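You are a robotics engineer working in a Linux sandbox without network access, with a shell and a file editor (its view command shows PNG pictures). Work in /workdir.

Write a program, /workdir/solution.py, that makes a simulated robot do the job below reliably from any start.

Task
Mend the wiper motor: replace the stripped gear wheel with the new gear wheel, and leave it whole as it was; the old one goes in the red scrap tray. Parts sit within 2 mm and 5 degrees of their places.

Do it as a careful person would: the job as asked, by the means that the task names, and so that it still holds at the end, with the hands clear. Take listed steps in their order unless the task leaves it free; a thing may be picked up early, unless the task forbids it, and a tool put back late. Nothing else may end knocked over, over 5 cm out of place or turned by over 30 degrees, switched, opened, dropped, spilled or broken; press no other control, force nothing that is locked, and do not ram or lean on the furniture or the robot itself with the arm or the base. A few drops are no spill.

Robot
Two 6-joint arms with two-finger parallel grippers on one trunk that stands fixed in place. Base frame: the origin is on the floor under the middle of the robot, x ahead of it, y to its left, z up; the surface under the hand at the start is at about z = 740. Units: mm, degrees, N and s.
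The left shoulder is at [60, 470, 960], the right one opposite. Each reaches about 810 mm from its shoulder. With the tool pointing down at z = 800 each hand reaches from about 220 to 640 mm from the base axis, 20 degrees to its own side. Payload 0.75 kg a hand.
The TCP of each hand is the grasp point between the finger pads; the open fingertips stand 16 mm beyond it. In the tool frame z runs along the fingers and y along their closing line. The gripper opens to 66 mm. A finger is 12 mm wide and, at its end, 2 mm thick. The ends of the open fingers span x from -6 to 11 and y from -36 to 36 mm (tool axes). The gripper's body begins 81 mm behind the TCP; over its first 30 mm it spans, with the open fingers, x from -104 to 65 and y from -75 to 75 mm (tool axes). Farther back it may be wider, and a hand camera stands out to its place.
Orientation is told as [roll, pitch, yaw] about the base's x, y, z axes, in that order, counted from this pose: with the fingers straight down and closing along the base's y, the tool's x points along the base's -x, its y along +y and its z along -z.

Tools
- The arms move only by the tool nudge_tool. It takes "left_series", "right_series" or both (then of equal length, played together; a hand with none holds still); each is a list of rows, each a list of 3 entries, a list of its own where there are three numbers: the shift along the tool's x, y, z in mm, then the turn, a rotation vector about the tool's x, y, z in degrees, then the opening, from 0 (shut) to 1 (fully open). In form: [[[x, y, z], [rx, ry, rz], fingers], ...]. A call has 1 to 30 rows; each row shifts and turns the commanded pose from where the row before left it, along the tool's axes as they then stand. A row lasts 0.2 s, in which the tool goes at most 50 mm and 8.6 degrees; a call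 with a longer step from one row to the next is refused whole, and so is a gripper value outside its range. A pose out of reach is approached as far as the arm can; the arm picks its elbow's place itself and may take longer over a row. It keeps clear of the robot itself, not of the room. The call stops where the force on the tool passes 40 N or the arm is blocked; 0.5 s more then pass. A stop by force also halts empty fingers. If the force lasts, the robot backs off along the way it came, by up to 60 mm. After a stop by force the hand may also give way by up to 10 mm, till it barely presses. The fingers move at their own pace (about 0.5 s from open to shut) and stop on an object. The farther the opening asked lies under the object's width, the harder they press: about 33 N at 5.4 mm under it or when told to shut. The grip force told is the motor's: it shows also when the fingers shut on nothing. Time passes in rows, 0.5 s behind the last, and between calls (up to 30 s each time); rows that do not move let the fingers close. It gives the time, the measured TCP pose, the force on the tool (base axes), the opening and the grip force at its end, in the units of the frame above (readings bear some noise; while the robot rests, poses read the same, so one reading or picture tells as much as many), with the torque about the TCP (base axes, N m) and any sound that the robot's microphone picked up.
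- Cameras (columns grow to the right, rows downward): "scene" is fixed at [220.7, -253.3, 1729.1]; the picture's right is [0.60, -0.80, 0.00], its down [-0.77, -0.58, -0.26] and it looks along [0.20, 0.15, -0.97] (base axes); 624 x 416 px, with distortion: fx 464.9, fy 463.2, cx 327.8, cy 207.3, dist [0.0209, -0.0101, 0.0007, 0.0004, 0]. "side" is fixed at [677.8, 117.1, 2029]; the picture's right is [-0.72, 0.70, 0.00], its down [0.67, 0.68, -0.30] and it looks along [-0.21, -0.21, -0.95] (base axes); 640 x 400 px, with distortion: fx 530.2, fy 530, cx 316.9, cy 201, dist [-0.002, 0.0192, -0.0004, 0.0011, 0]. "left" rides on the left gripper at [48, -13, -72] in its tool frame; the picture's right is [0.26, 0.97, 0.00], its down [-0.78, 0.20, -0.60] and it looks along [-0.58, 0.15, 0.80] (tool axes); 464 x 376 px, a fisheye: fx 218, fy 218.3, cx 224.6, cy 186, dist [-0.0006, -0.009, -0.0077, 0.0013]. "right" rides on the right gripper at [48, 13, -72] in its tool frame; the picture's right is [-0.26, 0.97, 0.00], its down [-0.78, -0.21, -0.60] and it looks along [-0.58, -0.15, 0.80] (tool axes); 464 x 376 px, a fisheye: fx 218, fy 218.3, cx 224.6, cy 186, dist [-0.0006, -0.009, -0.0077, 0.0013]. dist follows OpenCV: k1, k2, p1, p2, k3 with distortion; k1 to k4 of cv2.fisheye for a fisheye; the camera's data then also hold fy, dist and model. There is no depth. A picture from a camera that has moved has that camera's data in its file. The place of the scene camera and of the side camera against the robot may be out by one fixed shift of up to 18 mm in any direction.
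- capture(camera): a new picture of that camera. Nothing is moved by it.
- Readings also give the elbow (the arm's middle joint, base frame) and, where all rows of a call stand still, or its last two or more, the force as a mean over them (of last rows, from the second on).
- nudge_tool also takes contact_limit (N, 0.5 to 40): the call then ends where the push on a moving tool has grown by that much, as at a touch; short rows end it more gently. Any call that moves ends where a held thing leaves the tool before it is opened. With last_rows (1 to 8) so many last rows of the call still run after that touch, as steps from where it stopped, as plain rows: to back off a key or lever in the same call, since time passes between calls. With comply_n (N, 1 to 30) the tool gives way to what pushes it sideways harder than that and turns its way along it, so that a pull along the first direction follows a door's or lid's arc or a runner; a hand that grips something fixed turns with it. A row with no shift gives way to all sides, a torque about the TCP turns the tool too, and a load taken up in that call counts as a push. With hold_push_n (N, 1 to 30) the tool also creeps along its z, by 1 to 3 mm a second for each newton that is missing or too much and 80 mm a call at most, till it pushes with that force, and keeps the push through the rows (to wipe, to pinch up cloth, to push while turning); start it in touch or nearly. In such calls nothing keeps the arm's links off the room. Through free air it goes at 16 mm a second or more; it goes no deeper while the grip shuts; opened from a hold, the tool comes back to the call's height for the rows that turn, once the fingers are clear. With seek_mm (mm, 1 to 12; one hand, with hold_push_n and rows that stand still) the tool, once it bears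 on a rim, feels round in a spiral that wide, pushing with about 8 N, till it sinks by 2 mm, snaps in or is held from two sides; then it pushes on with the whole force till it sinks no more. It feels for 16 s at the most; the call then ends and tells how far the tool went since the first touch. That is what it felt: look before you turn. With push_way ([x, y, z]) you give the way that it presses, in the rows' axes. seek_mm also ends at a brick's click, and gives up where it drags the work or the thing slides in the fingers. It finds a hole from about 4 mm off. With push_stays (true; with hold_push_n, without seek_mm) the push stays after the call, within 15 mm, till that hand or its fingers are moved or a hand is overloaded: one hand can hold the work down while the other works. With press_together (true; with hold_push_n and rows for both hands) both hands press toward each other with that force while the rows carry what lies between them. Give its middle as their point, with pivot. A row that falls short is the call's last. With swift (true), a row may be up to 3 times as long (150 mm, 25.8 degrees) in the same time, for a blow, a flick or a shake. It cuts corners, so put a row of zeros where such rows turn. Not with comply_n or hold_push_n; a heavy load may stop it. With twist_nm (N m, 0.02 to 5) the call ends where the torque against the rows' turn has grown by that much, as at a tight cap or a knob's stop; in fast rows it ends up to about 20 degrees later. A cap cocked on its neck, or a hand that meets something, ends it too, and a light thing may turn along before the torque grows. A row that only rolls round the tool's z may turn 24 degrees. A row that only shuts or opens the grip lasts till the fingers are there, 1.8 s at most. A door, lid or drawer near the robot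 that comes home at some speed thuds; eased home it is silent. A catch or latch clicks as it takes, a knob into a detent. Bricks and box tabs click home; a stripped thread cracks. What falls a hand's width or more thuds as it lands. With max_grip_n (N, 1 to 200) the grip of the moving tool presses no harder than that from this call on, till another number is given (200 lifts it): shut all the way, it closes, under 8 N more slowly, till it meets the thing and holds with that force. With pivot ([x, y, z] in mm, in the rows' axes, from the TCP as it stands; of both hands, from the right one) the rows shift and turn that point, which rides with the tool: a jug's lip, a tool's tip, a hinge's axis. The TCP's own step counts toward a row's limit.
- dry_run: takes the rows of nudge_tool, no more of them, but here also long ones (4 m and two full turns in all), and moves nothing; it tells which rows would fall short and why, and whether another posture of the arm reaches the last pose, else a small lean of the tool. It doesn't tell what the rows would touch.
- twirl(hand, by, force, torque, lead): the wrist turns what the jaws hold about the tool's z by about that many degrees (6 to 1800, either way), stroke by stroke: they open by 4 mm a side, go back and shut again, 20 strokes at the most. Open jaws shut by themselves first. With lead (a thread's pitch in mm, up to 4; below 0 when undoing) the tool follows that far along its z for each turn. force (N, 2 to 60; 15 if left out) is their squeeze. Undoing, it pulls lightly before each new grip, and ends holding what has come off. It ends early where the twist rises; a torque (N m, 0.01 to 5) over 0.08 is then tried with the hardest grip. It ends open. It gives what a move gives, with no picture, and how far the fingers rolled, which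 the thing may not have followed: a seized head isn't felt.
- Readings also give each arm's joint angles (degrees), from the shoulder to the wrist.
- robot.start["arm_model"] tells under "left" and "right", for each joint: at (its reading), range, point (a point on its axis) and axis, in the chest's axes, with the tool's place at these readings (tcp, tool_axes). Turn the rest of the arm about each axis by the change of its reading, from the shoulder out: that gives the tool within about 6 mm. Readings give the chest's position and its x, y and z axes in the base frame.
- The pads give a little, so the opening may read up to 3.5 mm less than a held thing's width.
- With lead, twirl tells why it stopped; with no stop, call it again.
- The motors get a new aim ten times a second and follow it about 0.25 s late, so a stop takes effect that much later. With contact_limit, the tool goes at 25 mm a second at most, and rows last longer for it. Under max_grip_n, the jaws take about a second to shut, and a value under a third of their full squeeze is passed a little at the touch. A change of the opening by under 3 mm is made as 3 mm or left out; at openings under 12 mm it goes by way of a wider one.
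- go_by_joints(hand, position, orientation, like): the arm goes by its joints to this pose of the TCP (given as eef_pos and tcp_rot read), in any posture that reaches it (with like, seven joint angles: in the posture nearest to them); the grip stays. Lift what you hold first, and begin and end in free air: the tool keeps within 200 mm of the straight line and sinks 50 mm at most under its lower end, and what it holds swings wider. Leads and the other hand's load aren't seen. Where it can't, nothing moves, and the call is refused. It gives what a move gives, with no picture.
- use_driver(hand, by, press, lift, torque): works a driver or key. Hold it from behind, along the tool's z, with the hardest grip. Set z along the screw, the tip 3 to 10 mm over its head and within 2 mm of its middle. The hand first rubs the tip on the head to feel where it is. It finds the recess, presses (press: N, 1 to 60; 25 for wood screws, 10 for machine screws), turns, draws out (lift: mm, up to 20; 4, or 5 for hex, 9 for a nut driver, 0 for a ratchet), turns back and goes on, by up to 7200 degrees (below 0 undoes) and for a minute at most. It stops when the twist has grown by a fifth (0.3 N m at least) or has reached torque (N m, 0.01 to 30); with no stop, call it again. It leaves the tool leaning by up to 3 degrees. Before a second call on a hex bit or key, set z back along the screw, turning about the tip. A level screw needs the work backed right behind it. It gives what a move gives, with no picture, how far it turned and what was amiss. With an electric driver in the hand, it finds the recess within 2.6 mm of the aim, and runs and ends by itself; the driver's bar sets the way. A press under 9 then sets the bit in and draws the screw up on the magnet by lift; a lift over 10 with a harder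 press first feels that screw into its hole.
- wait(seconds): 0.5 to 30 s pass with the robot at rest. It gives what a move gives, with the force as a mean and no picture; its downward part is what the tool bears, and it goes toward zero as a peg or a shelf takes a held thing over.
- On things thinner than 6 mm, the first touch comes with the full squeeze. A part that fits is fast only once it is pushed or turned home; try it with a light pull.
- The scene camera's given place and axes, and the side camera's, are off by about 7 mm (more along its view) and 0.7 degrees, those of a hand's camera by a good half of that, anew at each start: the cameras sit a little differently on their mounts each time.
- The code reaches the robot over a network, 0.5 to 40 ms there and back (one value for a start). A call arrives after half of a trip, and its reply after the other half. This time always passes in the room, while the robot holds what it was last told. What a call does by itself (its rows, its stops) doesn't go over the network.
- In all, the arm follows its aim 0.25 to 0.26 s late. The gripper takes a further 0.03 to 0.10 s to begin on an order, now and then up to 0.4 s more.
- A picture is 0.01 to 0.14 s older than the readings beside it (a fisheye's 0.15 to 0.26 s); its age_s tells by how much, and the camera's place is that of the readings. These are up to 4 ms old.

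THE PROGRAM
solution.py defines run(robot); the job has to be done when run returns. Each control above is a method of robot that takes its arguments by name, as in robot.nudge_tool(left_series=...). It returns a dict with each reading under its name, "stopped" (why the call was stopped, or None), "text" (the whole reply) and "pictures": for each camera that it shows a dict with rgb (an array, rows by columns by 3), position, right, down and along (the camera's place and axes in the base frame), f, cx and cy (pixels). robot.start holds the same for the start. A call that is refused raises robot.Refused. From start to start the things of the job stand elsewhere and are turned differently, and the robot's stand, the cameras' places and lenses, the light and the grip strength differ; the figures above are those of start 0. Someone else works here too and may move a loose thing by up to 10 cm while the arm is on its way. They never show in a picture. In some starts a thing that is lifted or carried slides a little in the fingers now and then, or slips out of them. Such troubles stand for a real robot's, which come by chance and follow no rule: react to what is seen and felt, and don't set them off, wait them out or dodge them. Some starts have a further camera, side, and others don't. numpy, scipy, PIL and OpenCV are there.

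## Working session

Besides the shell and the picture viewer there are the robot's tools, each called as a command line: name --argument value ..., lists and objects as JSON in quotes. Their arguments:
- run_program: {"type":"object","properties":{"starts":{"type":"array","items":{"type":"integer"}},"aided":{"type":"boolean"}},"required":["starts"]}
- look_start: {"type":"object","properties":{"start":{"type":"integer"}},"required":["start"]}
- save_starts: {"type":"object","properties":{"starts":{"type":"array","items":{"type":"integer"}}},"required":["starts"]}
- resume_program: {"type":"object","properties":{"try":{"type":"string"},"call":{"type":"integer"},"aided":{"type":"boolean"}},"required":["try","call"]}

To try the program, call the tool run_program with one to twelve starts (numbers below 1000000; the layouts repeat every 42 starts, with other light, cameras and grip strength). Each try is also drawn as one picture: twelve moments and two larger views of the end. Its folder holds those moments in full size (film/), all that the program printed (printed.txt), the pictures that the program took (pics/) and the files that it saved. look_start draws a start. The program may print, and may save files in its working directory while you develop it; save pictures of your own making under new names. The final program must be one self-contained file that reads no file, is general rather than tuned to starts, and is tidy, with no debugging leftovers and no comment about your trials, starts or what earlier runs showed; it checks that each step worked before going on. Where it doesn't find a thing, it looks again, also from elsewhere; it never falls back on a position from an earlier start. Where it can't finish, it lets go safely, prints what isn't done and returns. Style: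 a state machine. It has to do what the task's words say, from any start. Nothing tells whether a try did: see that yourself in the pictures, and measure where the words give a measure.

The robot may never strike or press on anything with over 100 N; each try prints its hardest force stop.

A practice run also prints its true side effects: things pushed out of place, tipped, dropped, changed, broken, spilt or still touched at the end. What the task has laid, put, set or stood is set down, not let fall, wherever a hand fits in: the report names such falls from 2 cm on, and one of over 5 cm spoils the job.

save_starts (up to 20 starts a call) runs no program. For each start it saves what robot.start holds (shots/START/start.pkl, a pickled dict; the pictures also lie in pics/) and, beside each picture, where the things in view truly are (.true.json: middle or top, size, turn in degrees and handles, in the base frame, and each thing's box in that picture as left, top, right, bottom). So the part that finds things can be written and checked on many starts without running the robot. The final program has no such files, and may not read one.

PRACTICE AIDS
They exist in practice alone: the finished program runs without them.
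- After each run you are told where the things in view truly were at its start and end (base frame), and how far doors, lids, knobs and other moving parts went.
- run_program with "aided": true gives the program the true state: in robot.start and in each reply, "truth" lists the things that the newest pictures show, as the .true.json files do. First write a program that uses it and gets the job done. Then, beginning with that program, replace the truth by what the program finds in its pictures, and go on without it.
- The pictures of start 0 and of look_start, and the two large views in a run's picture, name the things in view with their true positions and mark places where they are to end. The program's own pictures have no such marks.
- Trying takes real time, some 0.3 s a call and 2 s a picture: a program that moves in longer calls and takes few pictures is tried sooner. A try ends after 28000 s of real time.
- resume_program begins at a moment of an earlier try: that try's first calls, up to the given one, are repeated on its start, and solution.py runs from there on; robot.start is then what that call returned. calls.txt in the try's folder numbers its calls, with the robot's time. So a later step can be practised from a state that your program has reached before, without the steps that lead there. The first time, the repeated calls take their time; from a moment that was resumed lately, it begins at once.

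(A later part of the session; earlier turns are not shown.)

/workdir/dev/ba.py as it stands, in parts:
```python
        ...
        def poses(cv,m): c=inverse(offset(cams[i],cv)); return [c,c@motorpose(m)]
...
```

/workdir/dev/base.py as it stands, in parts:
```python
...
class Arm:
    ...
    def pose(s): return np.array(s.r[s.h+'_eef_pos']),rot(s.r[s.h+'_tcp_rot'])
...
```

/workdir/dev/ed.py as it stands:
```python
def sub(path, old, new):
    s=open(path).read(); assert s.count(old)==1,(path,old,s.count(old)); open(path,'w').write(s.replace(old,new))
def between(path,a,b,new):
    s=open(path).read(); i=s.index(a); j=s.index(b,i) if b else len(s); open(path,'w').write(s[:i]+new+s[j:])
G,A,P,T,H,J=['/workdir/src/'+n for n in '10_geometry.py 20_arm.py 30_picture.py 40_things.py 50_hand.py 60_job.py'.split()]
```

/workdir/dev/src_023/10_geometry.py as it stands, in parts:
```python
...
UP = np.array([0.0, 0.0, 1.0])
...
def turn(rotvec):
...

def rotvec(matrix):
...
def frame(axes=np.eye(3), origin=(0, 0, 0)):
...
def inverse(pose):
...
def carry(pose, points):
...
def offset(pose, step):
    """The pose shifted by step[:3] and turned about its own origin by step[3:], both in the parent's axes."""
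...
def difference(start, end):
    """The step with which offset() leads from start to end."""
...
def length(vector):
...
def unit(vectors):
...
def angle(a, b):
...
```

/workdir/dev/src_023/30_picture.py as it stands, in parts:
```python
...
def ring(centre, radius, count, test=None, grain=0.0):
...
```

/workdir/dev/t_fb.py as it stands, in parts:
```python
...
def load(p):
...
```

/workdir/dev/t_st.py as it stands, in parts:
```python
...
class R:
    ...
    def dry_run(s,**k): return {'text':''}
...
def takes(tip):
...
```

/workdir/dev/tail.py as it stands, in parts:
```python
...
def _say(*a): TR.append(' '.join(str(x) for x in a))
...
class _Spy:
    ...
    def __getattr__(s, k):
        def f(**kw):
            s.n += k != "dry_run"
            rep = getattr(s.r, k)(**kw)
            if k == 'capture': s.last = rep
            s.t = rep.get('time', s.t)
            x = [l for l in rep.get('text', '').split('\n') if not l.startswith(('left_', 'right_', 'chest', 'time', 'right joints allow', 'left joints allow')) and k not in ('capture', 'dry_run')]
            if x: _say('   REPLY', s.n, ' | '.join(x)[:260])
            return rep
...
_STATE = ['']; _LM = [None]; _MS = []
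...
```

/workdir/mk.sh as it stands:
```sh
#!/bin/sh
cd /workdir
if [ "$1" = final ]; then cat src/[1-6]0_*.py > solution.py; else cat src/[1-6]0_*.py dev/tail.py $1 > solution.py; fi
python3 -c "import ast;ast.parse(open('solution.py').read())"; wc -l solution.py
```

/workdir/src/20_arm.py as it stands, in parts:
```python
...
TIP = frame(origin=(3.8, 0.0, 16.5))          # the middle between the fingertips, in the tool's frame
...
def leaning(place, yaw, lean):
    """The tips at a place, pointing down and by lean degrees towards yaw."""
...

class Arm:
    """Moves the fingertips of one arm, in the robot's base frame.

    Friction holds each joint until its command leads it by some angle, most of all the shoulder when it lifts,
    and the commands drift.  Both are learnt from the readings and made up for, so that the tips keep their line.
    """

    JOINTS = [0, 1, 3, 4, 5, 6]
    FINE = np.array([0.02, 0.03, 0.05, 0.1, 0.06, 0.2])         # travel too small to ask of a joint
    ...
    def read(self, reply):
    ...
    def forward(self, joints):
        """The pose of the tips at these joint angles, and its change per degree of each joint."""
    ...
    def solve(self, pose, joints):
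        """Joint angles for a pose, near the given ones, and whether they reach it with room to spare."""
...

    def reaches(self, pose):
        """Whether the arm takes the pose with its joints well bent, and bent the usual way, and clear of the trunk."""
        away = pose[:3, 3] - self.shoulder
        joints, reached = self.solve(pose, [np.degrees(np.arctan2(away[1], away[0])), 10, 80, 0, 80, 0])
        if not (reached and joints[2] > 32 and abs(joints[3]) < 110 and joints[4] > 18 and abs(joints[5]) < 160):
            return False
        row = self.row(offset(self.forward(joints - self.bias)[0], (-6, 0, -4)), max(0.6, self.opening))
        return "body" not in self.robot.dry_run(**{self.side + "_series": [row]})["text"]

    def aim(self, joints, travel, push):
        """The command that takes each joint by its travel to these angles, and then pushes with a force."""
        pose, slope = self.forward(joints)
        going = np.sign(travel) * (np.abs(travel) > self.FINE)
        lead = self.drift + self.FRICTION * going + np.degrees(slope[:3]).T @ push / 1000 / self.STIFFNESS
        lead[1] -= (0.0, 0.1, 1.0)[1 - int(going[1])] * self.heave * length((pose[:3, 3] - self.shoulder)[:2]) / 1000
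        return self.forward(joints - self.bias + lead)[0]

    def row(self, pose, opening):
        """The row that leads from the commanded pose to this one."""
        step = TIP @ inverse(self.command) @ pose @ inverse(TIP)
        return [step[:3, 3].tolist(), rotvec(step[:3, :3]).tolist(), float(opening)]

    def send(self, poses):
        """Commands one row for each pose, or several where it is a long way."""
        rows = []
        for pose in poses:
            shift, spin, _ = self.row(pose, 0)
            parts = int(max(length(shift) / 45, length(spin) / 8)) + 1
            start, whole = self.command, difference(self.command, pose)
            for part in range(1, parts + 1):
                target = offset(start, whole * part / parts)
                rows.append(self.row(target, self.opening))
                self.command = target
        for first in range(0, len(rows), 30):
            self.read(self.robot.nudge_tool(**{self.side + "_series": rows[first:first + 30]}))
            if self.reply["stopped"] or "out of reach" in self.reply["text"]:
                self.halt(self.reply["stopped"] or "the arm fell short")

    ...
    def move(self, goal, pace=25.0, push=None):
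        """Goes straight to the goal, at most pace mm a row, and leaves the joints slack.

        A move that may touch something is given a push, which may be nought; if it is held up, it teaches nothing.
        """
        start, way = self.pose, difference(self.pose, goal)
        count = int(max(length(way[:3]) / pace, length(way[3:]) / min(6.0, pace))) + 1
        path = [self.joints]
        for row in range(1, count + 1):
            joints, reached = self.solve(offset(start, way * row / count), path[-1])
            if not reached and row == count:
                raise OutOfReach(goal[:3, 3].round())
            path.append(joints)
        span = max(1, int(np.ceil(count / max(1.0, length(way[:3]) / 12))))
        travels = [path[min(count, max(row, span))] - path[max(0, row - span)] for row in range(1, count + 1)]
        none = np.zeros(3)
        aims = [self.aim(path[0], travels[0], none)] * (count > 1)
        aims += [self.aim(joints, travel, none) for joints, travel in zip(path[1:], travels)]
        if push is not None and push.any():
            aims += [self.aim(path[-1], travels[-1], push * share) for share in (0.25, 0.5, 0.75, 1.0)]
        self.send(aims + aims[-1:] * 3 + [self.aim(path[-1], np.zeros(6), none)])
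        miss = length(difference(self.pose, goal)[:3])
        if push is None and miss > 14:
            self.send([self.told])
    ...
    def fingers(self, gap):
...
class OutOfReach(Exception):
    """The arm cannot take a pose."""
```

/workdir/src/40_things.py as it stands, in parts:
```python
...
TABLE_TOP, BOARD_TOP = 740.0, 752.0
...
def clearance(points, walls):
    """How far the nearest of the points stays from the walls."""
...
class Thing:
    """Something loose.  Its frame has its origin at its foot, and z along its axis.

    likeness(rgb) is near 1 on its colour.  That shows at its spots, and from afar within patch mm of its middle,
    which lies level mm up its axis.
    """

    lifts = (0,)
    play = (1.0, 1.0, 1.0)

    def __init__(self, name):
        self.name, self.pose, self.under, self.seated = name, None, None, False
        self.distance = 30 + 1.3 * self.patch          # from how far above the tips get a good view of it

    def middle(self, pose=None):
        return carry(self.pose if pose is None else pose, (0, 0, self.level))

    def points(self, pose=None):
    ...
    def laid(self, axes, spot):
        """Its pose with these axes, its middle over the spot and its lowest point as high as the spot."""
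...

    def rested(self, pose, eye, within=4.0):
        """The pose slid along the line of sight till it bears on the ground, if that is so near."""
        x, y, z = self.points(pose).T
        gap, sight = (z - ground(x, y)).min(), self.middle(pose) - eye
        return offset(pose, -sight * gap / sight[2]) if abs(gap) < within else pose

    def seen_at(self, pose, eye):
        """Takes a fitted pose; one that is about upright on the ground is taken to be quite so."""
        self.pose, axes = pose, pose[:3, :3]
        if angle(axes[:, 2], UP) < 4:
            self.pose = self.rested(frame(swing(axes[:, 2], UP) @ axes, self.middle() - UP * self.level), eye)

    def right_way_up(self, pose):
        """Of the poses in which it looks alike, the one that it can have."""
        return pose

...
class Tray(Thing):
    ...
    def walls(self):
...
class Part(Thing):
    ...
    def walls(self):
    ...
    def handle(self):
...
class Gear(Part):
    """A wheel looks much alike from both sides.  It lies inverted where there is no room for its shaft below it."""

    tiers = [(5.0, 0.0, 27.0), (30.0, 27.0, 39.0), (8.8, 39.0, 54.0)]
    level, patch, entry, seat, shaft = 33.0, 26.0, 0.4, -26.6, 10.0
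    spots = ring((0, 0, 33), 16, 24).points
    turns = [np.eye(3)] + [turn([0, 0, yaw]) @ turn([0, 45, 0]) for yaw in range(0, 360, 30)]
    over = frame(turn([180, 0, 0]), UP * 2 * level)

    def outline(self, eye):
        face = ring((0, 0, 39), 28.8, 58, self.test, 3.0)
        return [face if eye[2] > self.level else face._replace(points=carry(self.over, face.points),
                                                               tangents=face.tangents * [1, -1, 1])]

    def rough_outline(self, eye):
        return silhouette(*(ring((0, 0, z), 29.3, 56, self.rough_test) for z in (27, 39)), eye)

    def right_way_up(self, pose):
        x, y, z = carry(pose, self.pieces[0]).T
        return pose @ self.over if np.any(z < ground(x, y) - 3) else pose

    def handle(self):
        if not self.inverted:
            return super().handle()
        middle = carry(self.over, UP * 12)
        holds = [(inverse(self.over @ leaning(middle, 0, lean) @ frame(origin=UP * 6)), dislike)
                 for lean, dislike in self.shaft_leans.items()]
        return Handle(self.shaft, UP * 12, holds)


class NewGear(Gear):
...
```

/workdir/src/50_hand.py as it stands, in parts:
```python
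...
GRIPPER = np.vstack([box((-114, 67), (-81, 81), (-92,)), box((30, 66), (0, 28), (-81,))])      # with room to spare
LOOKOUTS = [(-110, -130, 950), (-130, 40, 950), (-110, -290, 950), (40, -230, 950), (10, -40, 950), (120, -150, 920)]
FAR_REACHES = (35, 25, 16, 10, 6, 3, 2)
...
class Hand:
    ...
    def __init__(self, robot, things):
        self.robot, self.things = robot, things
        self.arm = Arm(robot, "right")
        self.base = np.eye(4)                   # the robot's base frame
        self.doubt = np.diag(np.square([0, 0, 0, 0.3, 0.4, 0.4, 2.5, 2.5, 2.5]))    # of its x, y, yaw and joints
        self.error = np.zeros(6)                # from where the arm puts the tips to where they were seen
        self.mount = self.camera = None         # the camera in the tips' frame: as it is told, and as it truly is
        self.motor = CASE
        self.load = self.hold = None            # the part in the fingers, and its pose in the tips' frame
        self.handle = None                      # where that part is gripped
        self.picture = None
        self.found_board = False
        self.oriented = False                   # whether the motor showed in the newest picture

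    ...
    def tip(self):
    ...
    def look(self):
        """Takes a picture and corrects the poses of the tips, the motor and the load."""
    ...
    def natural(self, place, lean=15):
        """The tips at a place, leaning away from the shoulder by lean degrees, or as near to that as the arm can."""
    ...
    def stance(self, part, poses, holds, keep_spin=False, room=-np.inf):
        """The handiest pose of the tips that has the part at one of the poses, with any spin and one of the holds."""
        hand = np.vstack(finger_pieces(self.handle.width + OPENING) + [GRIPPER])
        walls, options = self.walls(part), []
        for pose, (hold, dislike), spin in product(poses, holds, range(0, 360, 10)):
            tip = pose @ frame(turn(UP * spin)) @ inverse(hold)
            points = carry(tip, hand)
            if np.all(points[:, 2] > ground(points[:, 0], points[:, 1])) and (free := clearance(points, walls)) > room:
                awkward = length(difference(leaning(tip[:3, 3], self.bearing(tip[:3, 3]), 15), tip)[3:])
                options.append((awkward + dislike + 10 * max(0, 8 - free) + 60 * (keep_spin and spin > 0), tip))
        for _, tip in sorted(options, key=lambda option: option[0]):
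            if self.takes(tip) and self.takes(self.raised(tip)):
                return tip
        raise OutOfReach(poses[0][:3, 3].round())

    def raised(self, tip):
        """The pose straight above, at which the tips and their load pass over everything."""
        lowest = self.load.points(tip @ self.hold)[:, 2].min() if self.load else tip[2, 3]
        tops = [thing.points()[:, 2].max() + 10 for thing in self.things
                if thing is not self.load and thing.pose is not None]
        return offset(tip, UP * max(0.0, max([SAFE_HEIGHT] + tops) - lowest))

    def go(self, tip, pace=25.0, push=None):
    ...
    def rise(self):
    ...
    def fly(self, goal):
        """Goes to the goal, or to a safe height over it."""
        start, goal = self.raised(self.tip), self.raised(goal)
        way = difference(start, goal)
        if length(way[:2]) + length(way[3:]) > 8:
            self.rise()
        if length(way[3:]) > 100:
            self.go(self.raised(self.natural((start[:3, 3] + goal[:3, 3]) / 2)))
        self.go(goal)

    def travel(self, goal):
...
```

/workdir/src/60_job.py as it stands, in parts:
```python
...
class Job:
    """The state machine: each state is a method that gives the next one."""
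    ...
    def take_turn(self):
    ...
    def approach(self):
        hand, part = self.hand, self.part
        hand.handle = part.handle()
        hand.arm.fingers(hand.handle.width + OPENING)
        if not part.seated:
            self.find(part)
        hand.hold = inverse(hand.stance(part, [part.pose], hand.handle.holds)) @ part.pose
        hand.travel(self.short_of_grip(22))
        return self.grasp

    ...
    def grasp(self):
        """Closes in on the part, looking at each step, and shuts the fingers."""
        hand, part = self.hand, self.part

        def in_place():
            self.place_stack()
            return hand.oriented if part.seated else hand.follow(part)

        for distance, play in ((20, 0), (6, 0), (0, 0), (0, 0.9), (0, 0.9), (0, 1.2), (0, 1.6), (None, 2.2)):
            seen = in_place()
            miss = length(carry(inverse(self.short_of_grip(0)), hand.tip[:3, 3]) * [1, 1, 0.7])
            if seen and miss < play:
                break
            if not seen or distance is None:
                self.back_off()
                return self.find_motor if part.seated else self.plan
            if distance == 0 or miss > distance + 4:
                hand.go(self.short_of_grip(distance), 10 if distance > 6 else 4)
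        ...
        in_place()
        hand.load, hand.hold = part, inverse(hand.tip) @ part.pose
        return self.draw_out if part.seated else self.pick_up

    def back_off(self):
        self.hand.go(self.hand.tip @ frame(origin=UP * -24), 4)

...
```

```bash
cd /workdir && python3 - <<'E'
exec(open('dev/ed.py').read())
sub(A,'''    def reaches(self, pose):
        """Whether the arm takes the pose with its joints well bent, and bent the usual way, and clear of the trunk."""
        away = pose[:3, 3] - self.shoulder
        joints, reached = self.solve(pose, [np.degrees(np.arctan2(away[1], away[0])), 10, 80, 0, 80, 0])
''','''    def solve_afresh(self, pose):
        """As solve(), from the posture in which the arm reaches out to that place with the tool down."""
        away = pose[:3, 3] - self.shoulder
        return self.solve(pose, [np.degrees(np.arctan2(away[1], away[0])), 10, 80, 0, 80, 0])

    def reaches(self, pose):
        """Whether the arm takes the pose with its joints well bent, and bent the usual way, and clear of the trunk."""
        joints, reached = self.solve_afresh(pose)
''')
sub(A,'''        path = [self.joints]
        for row in range(1, count + 1):
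            joints, reached = self.solve(offset(start, way * row / count), path[-1])
            if not reached and row == count:
                raise OutOfReach(goal[:3, 3].round())
            path.append(joints)
''','''        end, reached = self.solve_afresh(goal) if length(way[3:]) > 30 else self.solve(goal, self.joints)
        if not reached:
            raise OutOfReach(goal[:3, 3].round())
        path = [self.solve(frame(self.forward(guide)[0][:3, :3], place), guide)[0] for guide, place in
                zip(np.linspace(self.joints, end, count + 1), np.linspace(start[:3, 3], goal[:3, 3], count + 1))]
''')
sub(H,'''        start, goal = self.raised(self.tip), self.raised(goal)
        way = difference(start, goal)
        if length(way[:2]) + length(way[3:]) > 8:
            self.rise()
        if length(way[3:]) > 100:
            self.go(self.raised(self.natural((start[:3, 3] + goal[:3, 3]) / 2)))
        self.go(goal)
''','''        way = difference(self.tip, goal)
        if length(way[:2]) + length(way[3:]) > 8:
            self.rise()
        self.go(self.raised(goal))
''')
sub(H,'''        """The pose straight above, at which the tips and their load pass over everything."""
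        lowest = self.load.points(tip @ self.hold)[:, 2].min() if self.load else tip[2, 3]
''','''        """The pose straight above, at which the hand and its load pass over everything."""
        lowest = carry(tip, np.vstack([SWEEP, self.load.points(self.hold) if self.load else np.zeros(3)]))[:, 2].min()
''')
sub(H,'''LOOKOUTS =''','''SWEEP = ring((0, 0, -92), 115, 24).points                                  # of the gripper's body, as it rolls
BACK = frame(origin=UP * -24)                                               # the way from a grip, and to it
LOOKOUTS =''')
sub(H,"if self.takes(tip) and self.takes(self.raised(tip)):","if self.takes(tip) and self.takes(self.raised(tip @ BACK)):")
sub(J,"self.hand.go(self.hand.tip @ frame(origin=UP * -24), 4)","self.hand.go(self.hand.tip @ BACK, 4)")
s=open('dev/tail.py').read().replace('s.n += k != "dry_run"','s.n += 1').replace("and k not in ('capture', 'dry_run')]","and k != 'capture' and 'every row' not in l]").replace("' | '.join(x)[:260]","' | '.join(x)[:170]"); open('dev/tail.py','w').write(s)
E
python3 dev/mkres.py 024_start20 50 - 1
```

```text
1571 solution.py
call 122
```

resume_program --try "024_start20" --call 133 --aided true

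```text
start 20: the program ran to its end; ended at 606 s after 310 calls; force stops 0; side effects: none; picture: runs/026_start20/film.png
truly, at the start (base frame, mm): new gear wheel middle [321.0, -9.0, 779.0], turned 66.0 degrees; gear case cover middle [427.0, 9.0, 805.0], turned -90.0 degrees; scrap top [507.0, -215.0, 756.0], turned -90.0 degrees; wiper motor middle [442.0, -37.0, 778.0], turned -90.0 degrees; yellow work board middle [452.0, -10.0, 761.0], turned -90.0 degrees; red scrap tray middle [507.0, -215.0, 767.0], turned -90.0 degrees
truly, at the end (base frame, mm): new gear wheel middle [351.0, 48.0, 778.0], turned -121.0 degrees; contact disc middle [519.0, -205.0, 762.0], turned -105.0 degrees; gear case cover middle [351.0, -74.0, 762.0], turned -90.0 degrees; stripped gear wheel middle [426.0, 9.0, 783.0], turned -91.0 degrees; scrap top [507.0, -215.0, 756.0], turned -90.0 degrees; wiper motor middle [441.0, -37.0, 778.0], turned -90.0 degrees; red scrap tray middle [507.0, -215.0, 767.0], turned -90.0 degrees; yellow work board middle [452.0, -10.0, 761.0], turned -90.0 degrees
stopped: the arm fell short
stopped: the arm fell short
stopped: the arm fell short
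stopped: the arm fell short
stopped: the arm fell short
stopped: the arm fell short
stopped: the arm fell short
stopped: the arm fell short
stopped: the arm fell short
stopped: the arm fell short
stopped: the arm fell short
stopped: the arm fell short
stopped: the arm fell short
stopped: the arm fell short
cannot go on (Failed): too many attempts
not done: the new gear wheel is not in its place; the contact disc is not in its place; the cover is not in its place
appr:new reco:new appr:new reco:new appr:new reco:new appr:new reco:new appr:new reco:new appr:new reco:new appr:new reco:new appr:new reco:new appr:new reco:new appr:new reco:new appr:new reco:new appr:new reco:new appr:new reco:new appr:new reco:new give:new with:new looks 68
```

```bash
cd /workdir && sed 's/err.*\] g/g/' runs/026_start20/trace.txt| cut -c1-220 | grep -v miss | head -22; grep REPLY runs/026_start20/trace.txt | cut -c14-150 | tail -5
```

```text
0 c2  tip [  77.8 -225.   863.1] g 35.3  [] w[441, -37, 778]/1
== plan None t 0
== approach new gear wheel t 0
1 c6 approach tip [-76.3  34.8 841. ] g 28.3  [] n[351, 48, 778]/143 w[441, -37, 778]/1
      new gear wheel True [0.84] (array([-78.7,  35.7, 778.2]), array([-14.3, -31.8]))
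   REPLY 7 right hand would fall short: row 1 (row 1: joint 2 at its end (1 is at the shoulder); short by 53.0 mm and 131.0 degrees; another posture of the arm reaches the last pose
   REPLY 8 right hand would fall short: row 1 (row 1: the arm is stretched; short by 28.0 mm and 136.0 degrees; another posture of the arm reaches the last pose)
2 c11 approach tip [-83.5  49.3 849.9] g 28.3  [] n[351, 48, 778]/143 w[441, -37, 778]/1
== grasp new gear wheel t 196.8
      new gear wheel True [0.95] (array([-78.3,  36.6, 778.5]), array([-14.1, -31.8]))
   REPLY 12 right hand out of reach, approached as far as the arm can: row 5 (row 5: the arm would meet the robot's body; short by 6.0 mm and 0.0 degrees)
== recover new gear wheel t 198.4
== find_motor new gear wheel t 200.6
3 c19 find_motor tip [-104.5 -181.1  952.4] g 66.1  [] n[351, 48, 778]/143 w[441, -37, 778]/1
4 c22 find_motor tip [-108.6 -200.8  949.7] g 66.1  [] n[351, 48, 778]/143 w[441, -37, 778]/1
5 c25 find_motor tip [-73.2 -91.4 916. ] g 66.1  [] n[351, 48, 778]/143 w[441, -37, 778]/1
== find_things new gear wheel t 216.4
== plan new gear wheel t 216.4
== approach new gear wheel t 216.4
6 c29 approach tip [-78.9  35.8 841.2] g 28.0  [] n[351, 48, 778]/143 w[441, -37, 778]/1
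      new gear wheel True [0.95] (array([-78.8,  35.7, 778.3]), array([-14.4, -31.8]))
   REPLY 30 right hand would fall short: row 1 (row 1: joint 2 at its end (1 is at the shoulder); short by 57.0 mm and 130.0 degrees; another posture of the arm reaches the last pose
right hand would fall short: row 1 (row 1: the arm is stretched; short by 27.0 mm and 132.0 degrees; another posture of the arm reaches t
right hand out of reach, approached as far as the arm can: row 6 (row 6: the arm would meet the robot's body; short by 8.0 mm and 0.0 deg
right hand would fall short: row 1 (row 1: joint 2 at its end (1 is at the shoulder); short by 60.0 mm and 135.0 degrees; another posture
right hand would fall short: row 1 (row 1: the arm is stretched; short by 27.0 mm and 136.0 degrees; another posture of the arm reaches t
right hand out of reach, approached as far as the arm can: row 5 (row 5: the arm would meet the robot's body; short by 3.0 mm and 0.0 deg
```

```bash
cd /workdir && python3 - <<'E'
exec(open('dev/ed.py').read())
between(A,'''        row = self.row(offset(self.forward''','''    def aim(self''','''        poses = [self.command] + [self.forward(step - self.bias)[0] for step in np.linspace(self.joints, joints, 9)]
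        poses.append(offset(poses[-1], (-8, 0, -4)))
        rows = [row_between(start, end, max(0.6, self.opening)) for start, end in zip(poses, poses[1:])]
        return f" {len(rows)} (row" not in self.robot.dry_run(**{self.side + "_series": rows})["text"]

''')
between(A,'''    def row(self, pose, opening):''','''    def send(self''','')
sub(A,'''class Arm:''','''def row_between(start, end, opening):
    """The row of nudge_tool that takes the tips from one pose to another."""
    step = TIP @ inverse(start) @ end @ inverse(TIP)
    return [step[:3, 3].tolist(), rotvec(step[:3, :3]).tolist(), float(opening)]


class Arm:''')
sub(A,"shift, spin, _ = self.row(pose, 0)","shift, spin, _ = row_between(self.command, pose, 0)")
sub(A,"rows.append(self.row(target, self.opening))","rows.append(row_between(self.command, target, self.opening))")
sub(A,"for row in range(1, count + 1)]\n        none","for row in range(1, count + 1)]\n        none")
E
python3 dev/mkres.py 024_start20 50 - 1
```

```text
1574 solution.py
call 122
```

resume_program --try "024_start20" --call 133 --aided true

```text
start 20: the program ran to its end; ended at 613 s after 314 calls; force stops 0; side effects: none; picture: runs/027_start20/film.png
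truly, at the start (base frame, mm): new gear wheel middle [321.0, -9.0, 779.0], turned 66.0 degrees; gear case cover middle [427.0, 9.0, 805.0], turned -90.0 degrees; scrap top [507.0, -215.0, 756.0], turned -90.0 degrees; wiper motor middle [442.0, -37.0, 778.0], turned -90.0 degrees; yellow work board middle [452.0, -10.0, 761.0], turned -90.0 degrees; red scrap tray middle [507.0, -215.0, 767.0], turned -90.0 degrees
truly, at the end (base frame, mm): new gear wheel middle [351.0, 48.0, 778.0], turned -121.0 degrees; contact disc middle [519.0, -205.0, 762.0], turned -105.0 degrees; gear case cover middle [351.0, -74.0, 762.0], turned -90.0 degrees; stripped gear wheel middle [426.0, 9.0, 783.0], turned -91.0 degrees; scrap top [507.0, -215.0, 756.0], turned -90.0 degrees; wiper motor middle [441.0, -37.0, 778.0], turned -90.0 degrees; red scrap tray middle [507.0, -215.0, 767.0], turned -90.0 degrees; yellow work board middle [452.0, -10.0, 761.0], turned -90.0 degrees
stopped: the arm fell short
stopped: the arm fell short
stopped: the arm fell short
stopped: the arm fell short
stopped: the arm fell short
stopped: the arm fell short
stopped: the arm fell short
stopped: the arm fell short
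stopped: the arm fell short
stopped: the arm fell short
stopped: the arm fell short
stopped: the arm fell short
stopped: the arm fell short
stopped: the arm fell short
cannot go on (Failed): too many attempts
not done: the new gear wheel is not in its place; the contact disc is not in its place; the cover is not in its place
appr:new reco:new appr:new reco:new appr:new reco:new appr:new reco:new appr:new reco:new appr:new reco:new appr:new reco:new appr:new reco:new appr:new reco:new appr:new reco:new appr:new reco:new appr:new reco:new appr:new reco:new appr:new reco:new give:new with:new looks 68
```

```bash
cd /workdir && sed 's/err.*\] g/g/' runs/027_start20/trace.txt| cut -c1-220 | head -24; grep -n "def reaches" -A12 src/20_arm.py
```

```text
0 c2  tip [  77.6 -225.   863. ] g 35.3  [] w[441, -37, 778]/1
== plan None t 0
== approach new gear wheel t 0
        miss [ 1.8 -0.8  1.  -0.5 -0.3 -0.2] p 25.0 push None drift [-0.0, -0.22, 0.48, 0.0, -0.47, -0.13] heave 3.5
1 c6 approach tip [-76.8  35.2 841.1] g 28.3  [] n[351, 48, 778]/143 w[441, -37, 778]/1
      new gear wheel True [0.84] (array([-78.9,  35.5, 779. ]), array([-14.2, -32. ]))
        miss [ 1.8  2.1  2.1  0.2 -0.5  0.3] p 25.0 push None drift [0.02, -0.27, 0.8, 0.28, -0.43, -0.02] heave 3.6
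2 c11 approach tip [-84.   50.3 850.2] g 28.3  [] n[351, 48, 778]/143 w[441, -37, 778]/1
== grasp new gear wheel t 196.8
      new gear wheel True [0.95] (array([-78.4,  36.7, 778.7]), array([-14.2, -32.1]))
   REPLY 12 right hand out of reach, approached as far as the arm can: row 5 (row 5: the arm would meet the robot's body; short by 7.0 mm and 0.0 degrees)
== recover new gear wheel t 198.4
        miss [ 0.6 -1.3 -2.3  0.1  0.1 -0.1] p 12 push None drift [0.0, 0.04, -0.42, 0.0, 0.29, -0.26] heave 3.5
== find_motor new gear wheel t 200.5
        miss [ 2.2 -0.   1.6  0.4  0.   0.5] p 25.0 push None drift [0.25, 0.04, -0.23, -0.2, 0.28, 0.22] heave 3.5
3 c18 find_motor tip [-104.6 -181.7  952.3] g 66.1  [] n[351, 48, 778]/143 w[441, -37, 778]/1
        miss [ 0.9 -0.6 -0.2  0.1 -0.1  0.2] p 25.0 push None drift [0.33, 0.05, -0.31, -0.18, 0.4, 0.45] heave 3.5
4 c21 find_motor tip [-109.1 -200.7  949.3] g 66.1  [] n[351, 48, 778]/143 w[441, -37, 778]/1
        miss [-1.8 -2.3 -3.8 -0.7  0.5  0. ] p 25.0 push None drift [0.33, -0.08, -0.54, -0.18, 0.26, 0.45] heave 3.5
5 c24 find_motor tip [-72.4 -91.9 915.8] g 66.1  [] n[351, 48, 778]/143 w[441, -37, 778]/1
== find_things new gear wheel t 214.1
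== plan new gear wheel t 214.1
== approach new gear wheel t 214.1
        miss [-1.1  0.1 -1.5 -0.2  0.1 -0. ] p 25.0 push None drift [0.27, -0.24, -0.39, -0.18, 0.12, 0.36] heave 3.5
88:    def reaches(self, pose):
89-        """Whether the arm takes the pose with its joints well bent, and bent the usual way, and clear of the trunk."""
90-        joints, reached = self.solve_afresh(pose)
91-        if not (reached and joints[2] > 32 and abs(joints[3]) < 110 and joints[4] > 18 and abs(joints[5]) < 160):
92-            return False
93-        poses = [self.command] + [self.forward(step - self.bias)[0] for step in np.linspace(self.joints, joints, 9)]
94-        poses.append(offset(poses[-1], (-8, 0, -4)))
95-        rows = [row_between(start, end, max(0.6, self.opening)) for start, end in zip(poses, poses[1:])]
96-        return f" {len(rows)} (row" not in self.robot.dry_run(**{self.side + "_series": rows})["text"]
97-
98-    def aim(self, joints, travel, push):
99-        """The command that takes each joint by its travel to these angles, and then pushes with a force."""
100-        pose, slope = self.forward(joints)
```

```bash
cd /workdir && python3 - <<'E'
exec(open('dev/ed.py').read())
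sub(H,"if self.takes(tip) and self.takes(self.raised(tip @ BACK)):","if self.takes(tip @ BACK) and self.takes(tip) and self.takes(self.raised(tip @ BACK)):")
sub(H,'''                options.append((awkward + dislike + 10 * max(0, 8 - free) + 60 * (keep_spin and spin > 0), tip))
''','''                dislike += 40 * sum(length(difference(tried, tip)) < 25 for tried in self.tried)
                options.append((awkward + dislike + 10 * max(0, 8 - free) + 60 * (keep_spin and spin > 0), tip))
''')
sub(H,'''        self.picture = None
''','''        self.tried = []                         # poses of the tips at which it has failed to grip that part
        self.picture = None
''')
sub(J,'''        hand.hold = inverse(hand.stance(part, [part.pose], hand.handle.holds)) @ part.pose
''','''        hand.tried.append(hand.stance(part, [part.pose], hand.handle.holds))
        hand.hold = inverse(hand.tried[-1]) @ part.pose
''')
sub(J,'''        hand.load, hand.hold = part, inverse(hand.tip) @ part.pose
''','''        hand.load, hand.hold, hand.tried = part, inverse(hand.tip) @ part.pose, []
''')
E
python3 dev/mkres.py 024_start20 50 - 1
```

```text
1577 solution.py
call 122
```

resume_program --try "024_start20" --call 133 --aided true

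```text
start 20: the program ran to its end; ended at 493 s after 307 calls; force stops 0; side effects: none; picture: runs/028_start20/film.png
truly, at the start (base frame, mm): new gear wheel middle [321.0, -9.0, 779.0], turned 66.0 degrees; gear case cover middle [427.0, 9.0, 805.0], turned -90.0 degrees; scrap top [507.0, -215.0, 756.0], turned -90.0 degrees; wiper motor middle [442.0, -37.0, 778.0], turned -90.0 degrees; yellow work board middle [452.0, -10.0, 761.0], turned -90.0 degrees; red scrap tray middle [507.0, -215.0, 767.0], turned -90.0 degrees
truly, at the end (base frame, mm): new gear wheel middle [406.0, -242.0, 773.0], turned 115.0 degrees; contact disc middle [519.0, -205.0, 762.0], turned -105.0 degrees; gear case cover middle [351.0, -74.0, 762.0], turned -90.0 degrees; stripped gear wheel middle [426.0, 9.0, 783.0], turned -89.0 degrees; scrap top [507.0, -215.0, 756.0], turned -90.0 degrees; wiper motor middle [441.0, -37.0, 778.0], turned -90.0 degrees; red scrap tray middle [507.0, -215.0, 767.0], turned -90.0 degrees; yellow work board middle [452.0, -10.0, 761.0], turned -90.0 degrees
stopped: the arm was held up
stopped: the arm was held up
stopped: the arm was held up
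stopped: the arm was held up
cannot go on (Failed): the new gear wheel does not go in
stopped: the arm was held up
not done: the new gear wheel is not in its place; the contact disc is not in its place; the cover is not in its place
appr:new park:new appr:new inse:new reco:new inse:new reco:new inse:new reco:new inse:new reco:new inse:new give:new park:new reco:new park:new with:new looks 111
```

```bash
cd /workdir; sed 's/err.*\] g/g/' runs/028_start20/trace.txt| cut -c1-200 | grep -v miss | head -62
```

```text
0 c2  tip [  77.6 -225.   863. ] g 35.3  [] w[441, -37, 778]/1
== plan None t 0
== approach new gear wheel t 0
1 c6 approach tip [-76.9  35.1 840.3] g 28.3  [] n[351, 48, 778]/143 w[441, -37, 778]/1
      new gear wheel True [0.9] (array([-78.6,  35.7, 778.2]), array([-14.3, -31.8]))
   REPLY 7 right hand would fall short: row 8, 9, 10 (row 8: the arm would meet the robot's body; short by 1.0 mm and 3.0 degrees; no clear posture reaches the last pose from here; 
   REPLY 8 right hand would fall short: row 10 (row 10: the arm would meet the robot's body; short by 3.0 mm and 0.0 degrees; no clear posture reaches the last pose from here; it do
2 c14 approach tip [-80.7  46.6 836.5] g 28.3  [] n[351, 48, 778]/143 w[441, -37, 778]/1
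== grasp new gear wheel t 197.2
      new gear wheel True [0.97] (array([-78.1,  36.9, 778.4]), array([-14.1, -31.8]))
3 c16 grasp tip [-81.   48.  804.8] g 28.3  [] n[351, 48, 778]/143 w[441, -37, 778]/1
      new gear wheel True [0.77] (array([-77.8,  36.2, 777.2]), array([-14.6, -31.4]))
4 c18 grasp tip [-71.8  46.5 792.5] g 28.3  [] n[351, 48, 778]/143 w[441, -37, 778]/1
      new gear wheel True [0.73] (array([-77.7,  36.5, 776.3]), array([-14.8, -31.5]))
5 c20 grasp tip [-66.9  46.8 790. ] g 28.3  [] n[351, 48, 778]/143 w[441, -37, 778]/1
      new gear wheel True [0.67] (array([-77.7,  36.8, 776. ]), array([-15. , -31.2]))
6 c22 grasp tip [-67.7  49.2 788.6] g 28.3  [] n[351, 48, 778]/143 w[441, -37, 778]/1
      new gear wheel True [0.7] (array([-77.6,  36.6, 775.8]), array([-15. , -31.3]))
7 c24 grasp tip [-67.2  48.5 788.7] g 28.3  [] n[351, 48, 778]/143 w[441, -37, 778]/1
      new gear wheel True [0.67] (array([-77.6,  36.6, 775.6]), array([-15. , -31.3]))
8 c26 grasp tip [-68.   47.2 787.1] g 28.3  [] n[351, 48, 778]/143 w[441, -37, 778]/1
      new gear wheel True [0.67] (array([-77.5,  36.2, 775.7]), array([-15. , -31.1]))
9 c28 grasp tip [-67.9  47.2 787.3] g 8.8  [] n[351, 48, 778]/143 w[441, -37, 778]/1
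      new gear wheel False [0.0, 0.0] (array([-77.5,  36.2, 775.7]), array([-15. , -31.1]))
== pick_up new gear wheel t 210.3
10 c30 pick_up tip [-68.2  47.5 803.3] g 8.8 new foot [-68.4  54.9  34.5] ax [-15.1 -31.7] hold [ 0.6 -0.3 -6.6] [-51.7  -0.3] [('new', 0.0), ('new', 0.0)] n[351, 48, 794]/143 w[441, -37, 778]/1
== park new gear wheel t 213.2
11 c40 park tip [ -96.4 -259.2  860.4] g 8.8 new foot [-112.6 -261.6   80.7] ax [50.3 17. ] hold [ 0.6 -0.3 -6.6] [-51.7  -0.3] [('new', 0.0), ('new', 0.0)] n[340, -245, 869]/68 w[441, -37, 778]/1
12 c42 park tip [ -96.7 -261.6  775.1] g 8.8 new foot [-112.6 -265.3   -4.5] ax [50.5 16.9] hold [ 0.6 -0.3 -6.6] [-51.7  -0.3] [('new', 0.0), ('new', 0.0)] n[339, -248, 784]/68 w[441, -37, 778]/1
13 c44 park tip [ -94.3 -258.   771.1] g 8.8 new foot [-110.2 -261.7   -8.7] ax [50.3 16.8] hold [ 0.6 -0.3 -6.6] [-51.7  -0.3] [('new', 0.0), ('new', 0.0)] n[341, -244, 780]/68 w[441, -37, 778]/1
== let_go new gear wheel t 233.3
== check new gear wheel t 239.2
14 c51 check tip [ -79.8 -248.4  846. ] g 65.8  [] n[341, -244, 774]/46 w[441, -37, 778]/1
      new gear wheel False [0.1, 0.1] (array([ -81.3, -252. ,  782.8]), array([50.4, 16.6]))
15 c54 check tip [-105.3 -223.9  845.3] g 65.8  [('new', 0.21), ('new', 0.18), ('new', 0.18)] n[341, -244, 774]/46 w[441, -37, 778]/1
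      new gear wheel True [0.79, 0.76, 0.76, 0.68] (array([ -84. , -251. ,  781.1]), array([35.8, 21. ]))
== plan new gear wheel t 247.8
== approach new gear wheel t 247.8
16 c58 approach tip [ -85.5 -250.2  844.4] g 35.7  [] n[341, -244, 774]/46 w[441, -37, 778]/1
      new gear wheel True [0.83] (array([ -84.4, -251.2,  782.7]), array([36.2, 21.1]))
17 c63 approach tip [ -67.2 -242.2  825.2] g 35.7  [] n[341, -244, 774]/46 w[441, -37, 778]/1
== grasp new gear wheel t 254.7
      new gear wheel True [0.79] (array([ -82. , -250.9,  781.8]), array([36.7, 21.5]))
18 c65 grasp tip [ -63.9 -242.1  806.3] g 35.7  [] n[341, -244, 774]/46 w[441, -37, 778]/1
      new gear wheel True [0.78] (array([ -82.3, -250.5,  781.2]), array([36.6, 22.3]))
19 c67 grasp tip [ -70.4 -243.8  795.6] g 35.7  [] n[341, -244, 774]/46 w[441, -37, 778]/1
      new gear wheel True [0.84] (array([ -82.4, -250.2,  781.2]), array([36.2, 22.8]))
20 c69 grasp tip [ -74.  -245.   788.9] g 35.7  [] n[341, -244, 774]/46 w[441, -37, 778]/1
      new gear wheel True [0.8] (array([ -82.5, -250.3,  780.8]), array([36.1, 23. ]))
21 c71 grasp tip [ -75.9 -246.   787.1] g 35.7  [] n[341, -244, 774]/46 w[441, -37, 778]/1
      new gear wheel True [0.72] (array([ -82.4, -250.4,  781.6]), array([36.2, 23.1]))
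22 c73 grasp tip [ -76.8 -246.8  788.7] g 35.7  [] n[341, -244, 774]/46 w[441, -37, 778]/1
      new gear wheel True [0.81] (array([ -82.5, -250.3,  781.4]), array([35.9, 23.4]))
23 c75 grasp tip [ -74.2 -245.6  789.4] g 35.7  [] n[341, -244, 774]/46 w[441, -37, 778]/1
      new gear wheel True [0.8] (array([ -82.5, -250.3,  781. ]), array([35.9, 23.6]))
24 c77 grasp tip [ -74.4 -245.2  789.3] g 16.4  [] n[341, -243, 773]/46 w[441, -37, 778]/1
      new gear wheel True [0.87] (array([ -82.9, -249.8,  780.5]), array([36. , 23.7]))
== pick_up new gear wheel t 267.8
25 c79 pick_up tip [ -76.3 -246.6  801. ] g 16.4 new foot [-105.4 -265.7   -8.5] ax [36.3 24.4] hold [-0.1  0.2  2. ] [-14.9   0. ] [('new', 0.72)] n[339, -245, 785]/47 w[441, -37, 778]/1
== line_up new gear wheel t 270.8
26 c85 line_up tip [  0.6  -2.1 872.1] g 16.4 new foot [ 2.2  0.  42.4] ax [-0.8 -0.6] hold [-0.3  0.   3. ] [-14.1   0.1] [('new', 0.72)] n[429, 9, 851]/3 w[441, -37, 778]/1
== insert new gear wheel t 277.4
```

```bash
cd /workdir && python3 - <<'E'
exec(open('dev/ed.py').read())
between(T,'''    def seen_at(self, pose, eye):''','''    def right_way_up(self, pose):
        """Of the''','''    def seen_at(self, pose, eye):
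        """Takes a fitted pose; one that is about as the thing rests on level ground is taken to be quite so."""
        self.pose, axis = pose, pose[:3, 2]
        for tilt in self.tilts:
            if abs(tilt - angle(axis, UP)) < (5 if tilt else 4):
                axes = turn(unit(np.cross(UP, axis)) * (tilt - angle(axis, UP))) @ pose[:3, :3]
                self.pose = self.rested(frame(axes, self.middle(pose) - axes[:, 2] * self.level), eye)

''')
sub(T,'''    lifts = (0,)
    play''','''    lifts, tilts = (0,), (0.0,)
    play''')
sub(T,'''    spots = ring((0, 0, 33), 16, 24).points
''','''    spots, tilts = ring((0, 0, 33), 16, 24).points, (0.0, 46.5, 143.0, 180.0)
''')
sub(T,"def rested(self, pose, eye, within=4.0):","def rested(self, pose, eye, within=5.0):")
E
cat > dev/x_topple.py <<'E'
# tosses the new gear a few times before the job
import time
_rng = np.random.default_rng(int(time.time() * 1000) % 2**31); _TOSS = [globals().get('TOSSES', 3)]
Job.MOST_TURNS = 70
_plan = Job.plan
def _toss(s):
    H = s.hand; _STATE[0] = 'toss'; _TOSS[0] -= 1
    for _ in range(200):
        spot = np.array([_rng.uniform(-100, 20), _rng.uniform(-260, 90), BOARD_TOP])
        if clearance(np.array([spot - UP * 200]), H.walls(s.part)) < 55: continue
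        pose = s.part.laid(turn(UP * _rng.uniform(0, 360)) @ turn([0, _rng.uniform(95, 118), 0]), spot + UP * 12)
        try: tip = H.stance(s.part, [pose], [(H.hold, 0)], room=3)
        except OutOfReach: continue
        H.travel(tip); H.go(tip, 10); break
    else: print('no toss')
    _say('   DROP', s.part.name, H.tip[:3, 3]); H.look(); H.arm.fingers(66); H.load = None; s.back_off(); _SEQ.append('TOSS')
    return s.check
def _planned(s):
    if _TOSS[0] or s.new.inverted:
        s.take_turn(); s.part = s.new; s.then = s.park if s.new.inverted else (lambda: _toss(s)); return s.approach
    return _plan(s)
Job.plan = _planned
_handle = NewGear.handle
def _steep(s):
    h = _handle(s)
    if _TOSS[0] and not s.inverted: h = h._replace(holds=[(inverse(leaning(h.middle, 0, lean)), 0) for lean in (55, 60)] + [(a, b + 150) for a, b in h.holds])
    return h
NewGear.handle = _steep
E
python3 - <<'E'
s=open('/workdir/dev/x_topple.py').read()
s=s.replace("_rng.uniform(95, 118)","_rng.uniform(max(60, 118 - _ * 0.5), 125)")
open('/workdir/dev/x_topple.py','w').write(s)
E
./mk.sh dev/x_topple.py
```

```text
1594 solution.py
```

run_program --starts '[31,32,33,35]' --aided true

```text
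start 31: the program ran to its end; ended at 196 s after 173 calls; force stops 0; side effects: none; picture: runs/029_start31/film.png
truly, at the start (base frame, mm): new gear wheel middle [306.0, -233.0, 779.0], turned 95.0 degrees; gear case cover middle [377.0, 9.0, 805.0], turned -90.0 degrees; scrap top [457.0, -215.0, 756.0], turned -90.0 degrees; wiper motor middle [392.0, -37.0, 778.0], turned -90.0 degrees; yellow work board middle [402.0, -10.0, 761.0], turned -90.0 degrees; red scrap tray middle [457.0, -215.0, 767.0], turned -90.0 degrees; wiper motor leaflet middle [731.0, -62.0, 873.0], turned -97.0 degrees
truly, at the end (base frame, mm): new gear wheel middle [311.0, 109.0, 782.0], turned 35.0 degrees; gear case cover middle [377.0, 9.0, 805.0], turned -90.0 degrees; scrap top [457.0, -215.0, 756.0], turned -90.0 degrees; wiper motor middle [392.0, -37.0, 778.0], turned -90.0 degrees; red scrap tray middle [457.0, -215.0, 767.0], turned -90.0 degrees; yellow work board middle [402.0, -10.0, 761.0], turned -90.0 degrees; wiper motor leaflet middle [731.0, -62.0, 873.0], turned -97.0 degrees
cannot go on (Failed): the new gear wheel is not to be found
not done: the new gear wheel is not in its place; the contact disc is not in its place; the cover is not in its place; the stripped gear wheel is not in the scrap tray
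appr:new appr:new TOSS give:new with:new looks 51

start 32: the program ran to its end; ended at 1047 s after 1204 calls; force stops 0; side effects: none; picture: runs/029_start32/film.png
truly, at the start (base frame, mm): new gear wheel middle [293.0, -217.0, 779.0], turned -54.0 degrees; gear case cover middle [327.0, 9.0, 805.0], turned -90.0 degrees; scrap top [407.0, -215.0, 756.0], turned -90.0 degrees; wiper motor middle [342.0, -37.0, 778.0], turned -90.0 degrees; yellow work board middle [352.0, -10.0, 761.0], turned -90.0 degrees; red scrap tray middle [407.0, -215.0, 767.0], turned -90.0 degrees; wiper motor leaflet middle [715.0, 19.0, 873.0], turned -93.0 degrees
truly, at the end (base frame, mm): new gear wheel middle [328.0, 10.0, 783.0], turned 76.0 degrees; gear case cover middle [328.0, 10.0, 805.0], turned -93.0 degrees; stripped gear wheel middle [406.0, -214.0, 783.0], turned -110.0 degrees; scrap top [407.0, -215.0, 756.0], turned -90.0 degrees; wiper motor middle [342.0, -36.0, 778.0], turned -91.0 degrees; red scrap tray middle [407.0, -215.0, 767.0], turned -90.0 degrees; yellow work board middle [352.0, -10.0, 761.0], turned -90.0 degrees; wiper motor leaflet middle [715.0, 19.0, 873.0], turned -93.0 degrees
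the fingers shut to 0 mm: that is not the grip sought on the new gear wheel
the fingers shut to 9 mm: that is not the grip sought on the new gear wheel
stopped: the arm fell short
done: the motor is mended and the old wheel is scrapped
appr:new appr:new TOSS appr:new TOSS appr:new appr:new appr:new park:new appr:new reco:new appr:new appr:new appr:new appr:new park:new appr:new appr:new appr:new park:new appr:new appr:new appr:new appr:new park:new appr:new appr:new TOSS appr:cov park:cov appr:con park:con appr:str scra:str appr:new inse:new appr:con appr:con inse:con appr:cov inse:cov with:cov looks 302

start 33: the program ran to its end; ended at 1034 s after 1458 calls; force stops 0; side effects: none; picture: runs/029_start33/film.png
truly, at the start (base frame, mm): new gear wheel middle [309.0, -256.0, 779.0], turned 103.0 degrees; gear case cover middle [377.0, 9.0, 805.0], turned -90.0 degrees; scrap top [457.0, -215.0, 756.0], turned -90.0 degrees; wiper motor middle [392.0, -37.0, 778.0], turned -90.0 degrees; yellow work board middle [402.0, -10.0, 761.0], turned -90.0 degrees; red scrap tray middle [457.0, -215.0, 767.0], turned -90.0 degrees; wiper motor leaflet middle [714.0, 48.0, 873.0], turned -90.0 degrees
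truly, at the end (base frame, mm): new gear wheel middle [309.0, -256.0, 779.0], turned 103.0 degrees; gear case cover middle [377.0, 9.0, 805.0], turned -90.0 degrees; scrap top [457.0, -215.0, 756.0], turned -90.0 degrees; wiper motor middle [392.0, -37.0, 778.0], turned -90.0 degrees; red scrap tray middle [457.0, -215.0, 767.0], turned -90.0 degrees; yellow work board middle [402.0, -10.0, 761.0], turned -90.0 degrees
cannot go on (Failed): too many attempts
not done: the new gear wheel is not in its place; the contact disc is not in its place; the cover is not in its place; the stripped gear wheel is not in the scrap tray
appr:new appr:new appr:new appr:new appr:new appr:new appr:new appr:new appr:new appr:new appr:new appr:new appr:new appr:new appr:new appr:new appr:new appr:new appr:new appr:new appr:new appr:new appr:new appr:new appr:new appr:new appr:new appr:new appr:new appr:new appr:new appr:new appr:new appr:new appr:new appr:new appr:new appr:new appr:new appr:new appr:new appr:new appr:new appr:new appr:new appr:new appr:new appr:new appr:new appr:new appr:new appr:new appr:new appr:new appr:new appr:new appr:new appr:new appr:new appr:new appr:new appr:new appr:new appr:new appr:new appr:new appr:new appr:new appr:new give:new with:new looks 149

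start 35: the program ran to its end; ended at 168 s after 159 calls; force stops 0; side effects: none; picture: runs/029_start35/film.png
truly, at the start (base frame, mm): new gear wheel middle [321.0, -279.0, 779.0], turned -26.0 degrees; gear case cover middle [427.0, -41.0, 805.0], turned -90.0 degrees; scrap top [507.0, -265.0, 756.0], turned -90.0 degrees; wiper motor middle [442.0, -87.0, 778.0], turned -90.0 degrees; yellow work board middle [452.0, -60.0, 761.0], turned -90.0 degrees; red scrap tray middle [507.0, -265.0, 767.0], turned -90.0 degrees
truly, at the end (base frame, mm): new gear wheel middle [357.0, -148.0, 781.0], turned 148.0 degrees; gear case cover middle [427.0, -41.0, 805.0], turned -90.0 degrees; scrap top [507.0, -265.0, 756.0], turned -90.0 degrees; wiper motor middle [442.0, -87.0, 778.0], turned -90.0 degrees; yellow work board middle [452.0, -60.0, 761.0], turned -90.0 degrees; red scrap tray middle [507.0, -265.0, 767.0], turned -90.0 degrees
cannot go on (Failed): the new gear wheel is not to be found
not done: the new gear wheel is not in its place; the contact disc is not in its place; the cover is not in its place; the stripped gear wheel is not in the scrap tray
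appr:new TOSS give:new with:new looks 47
```

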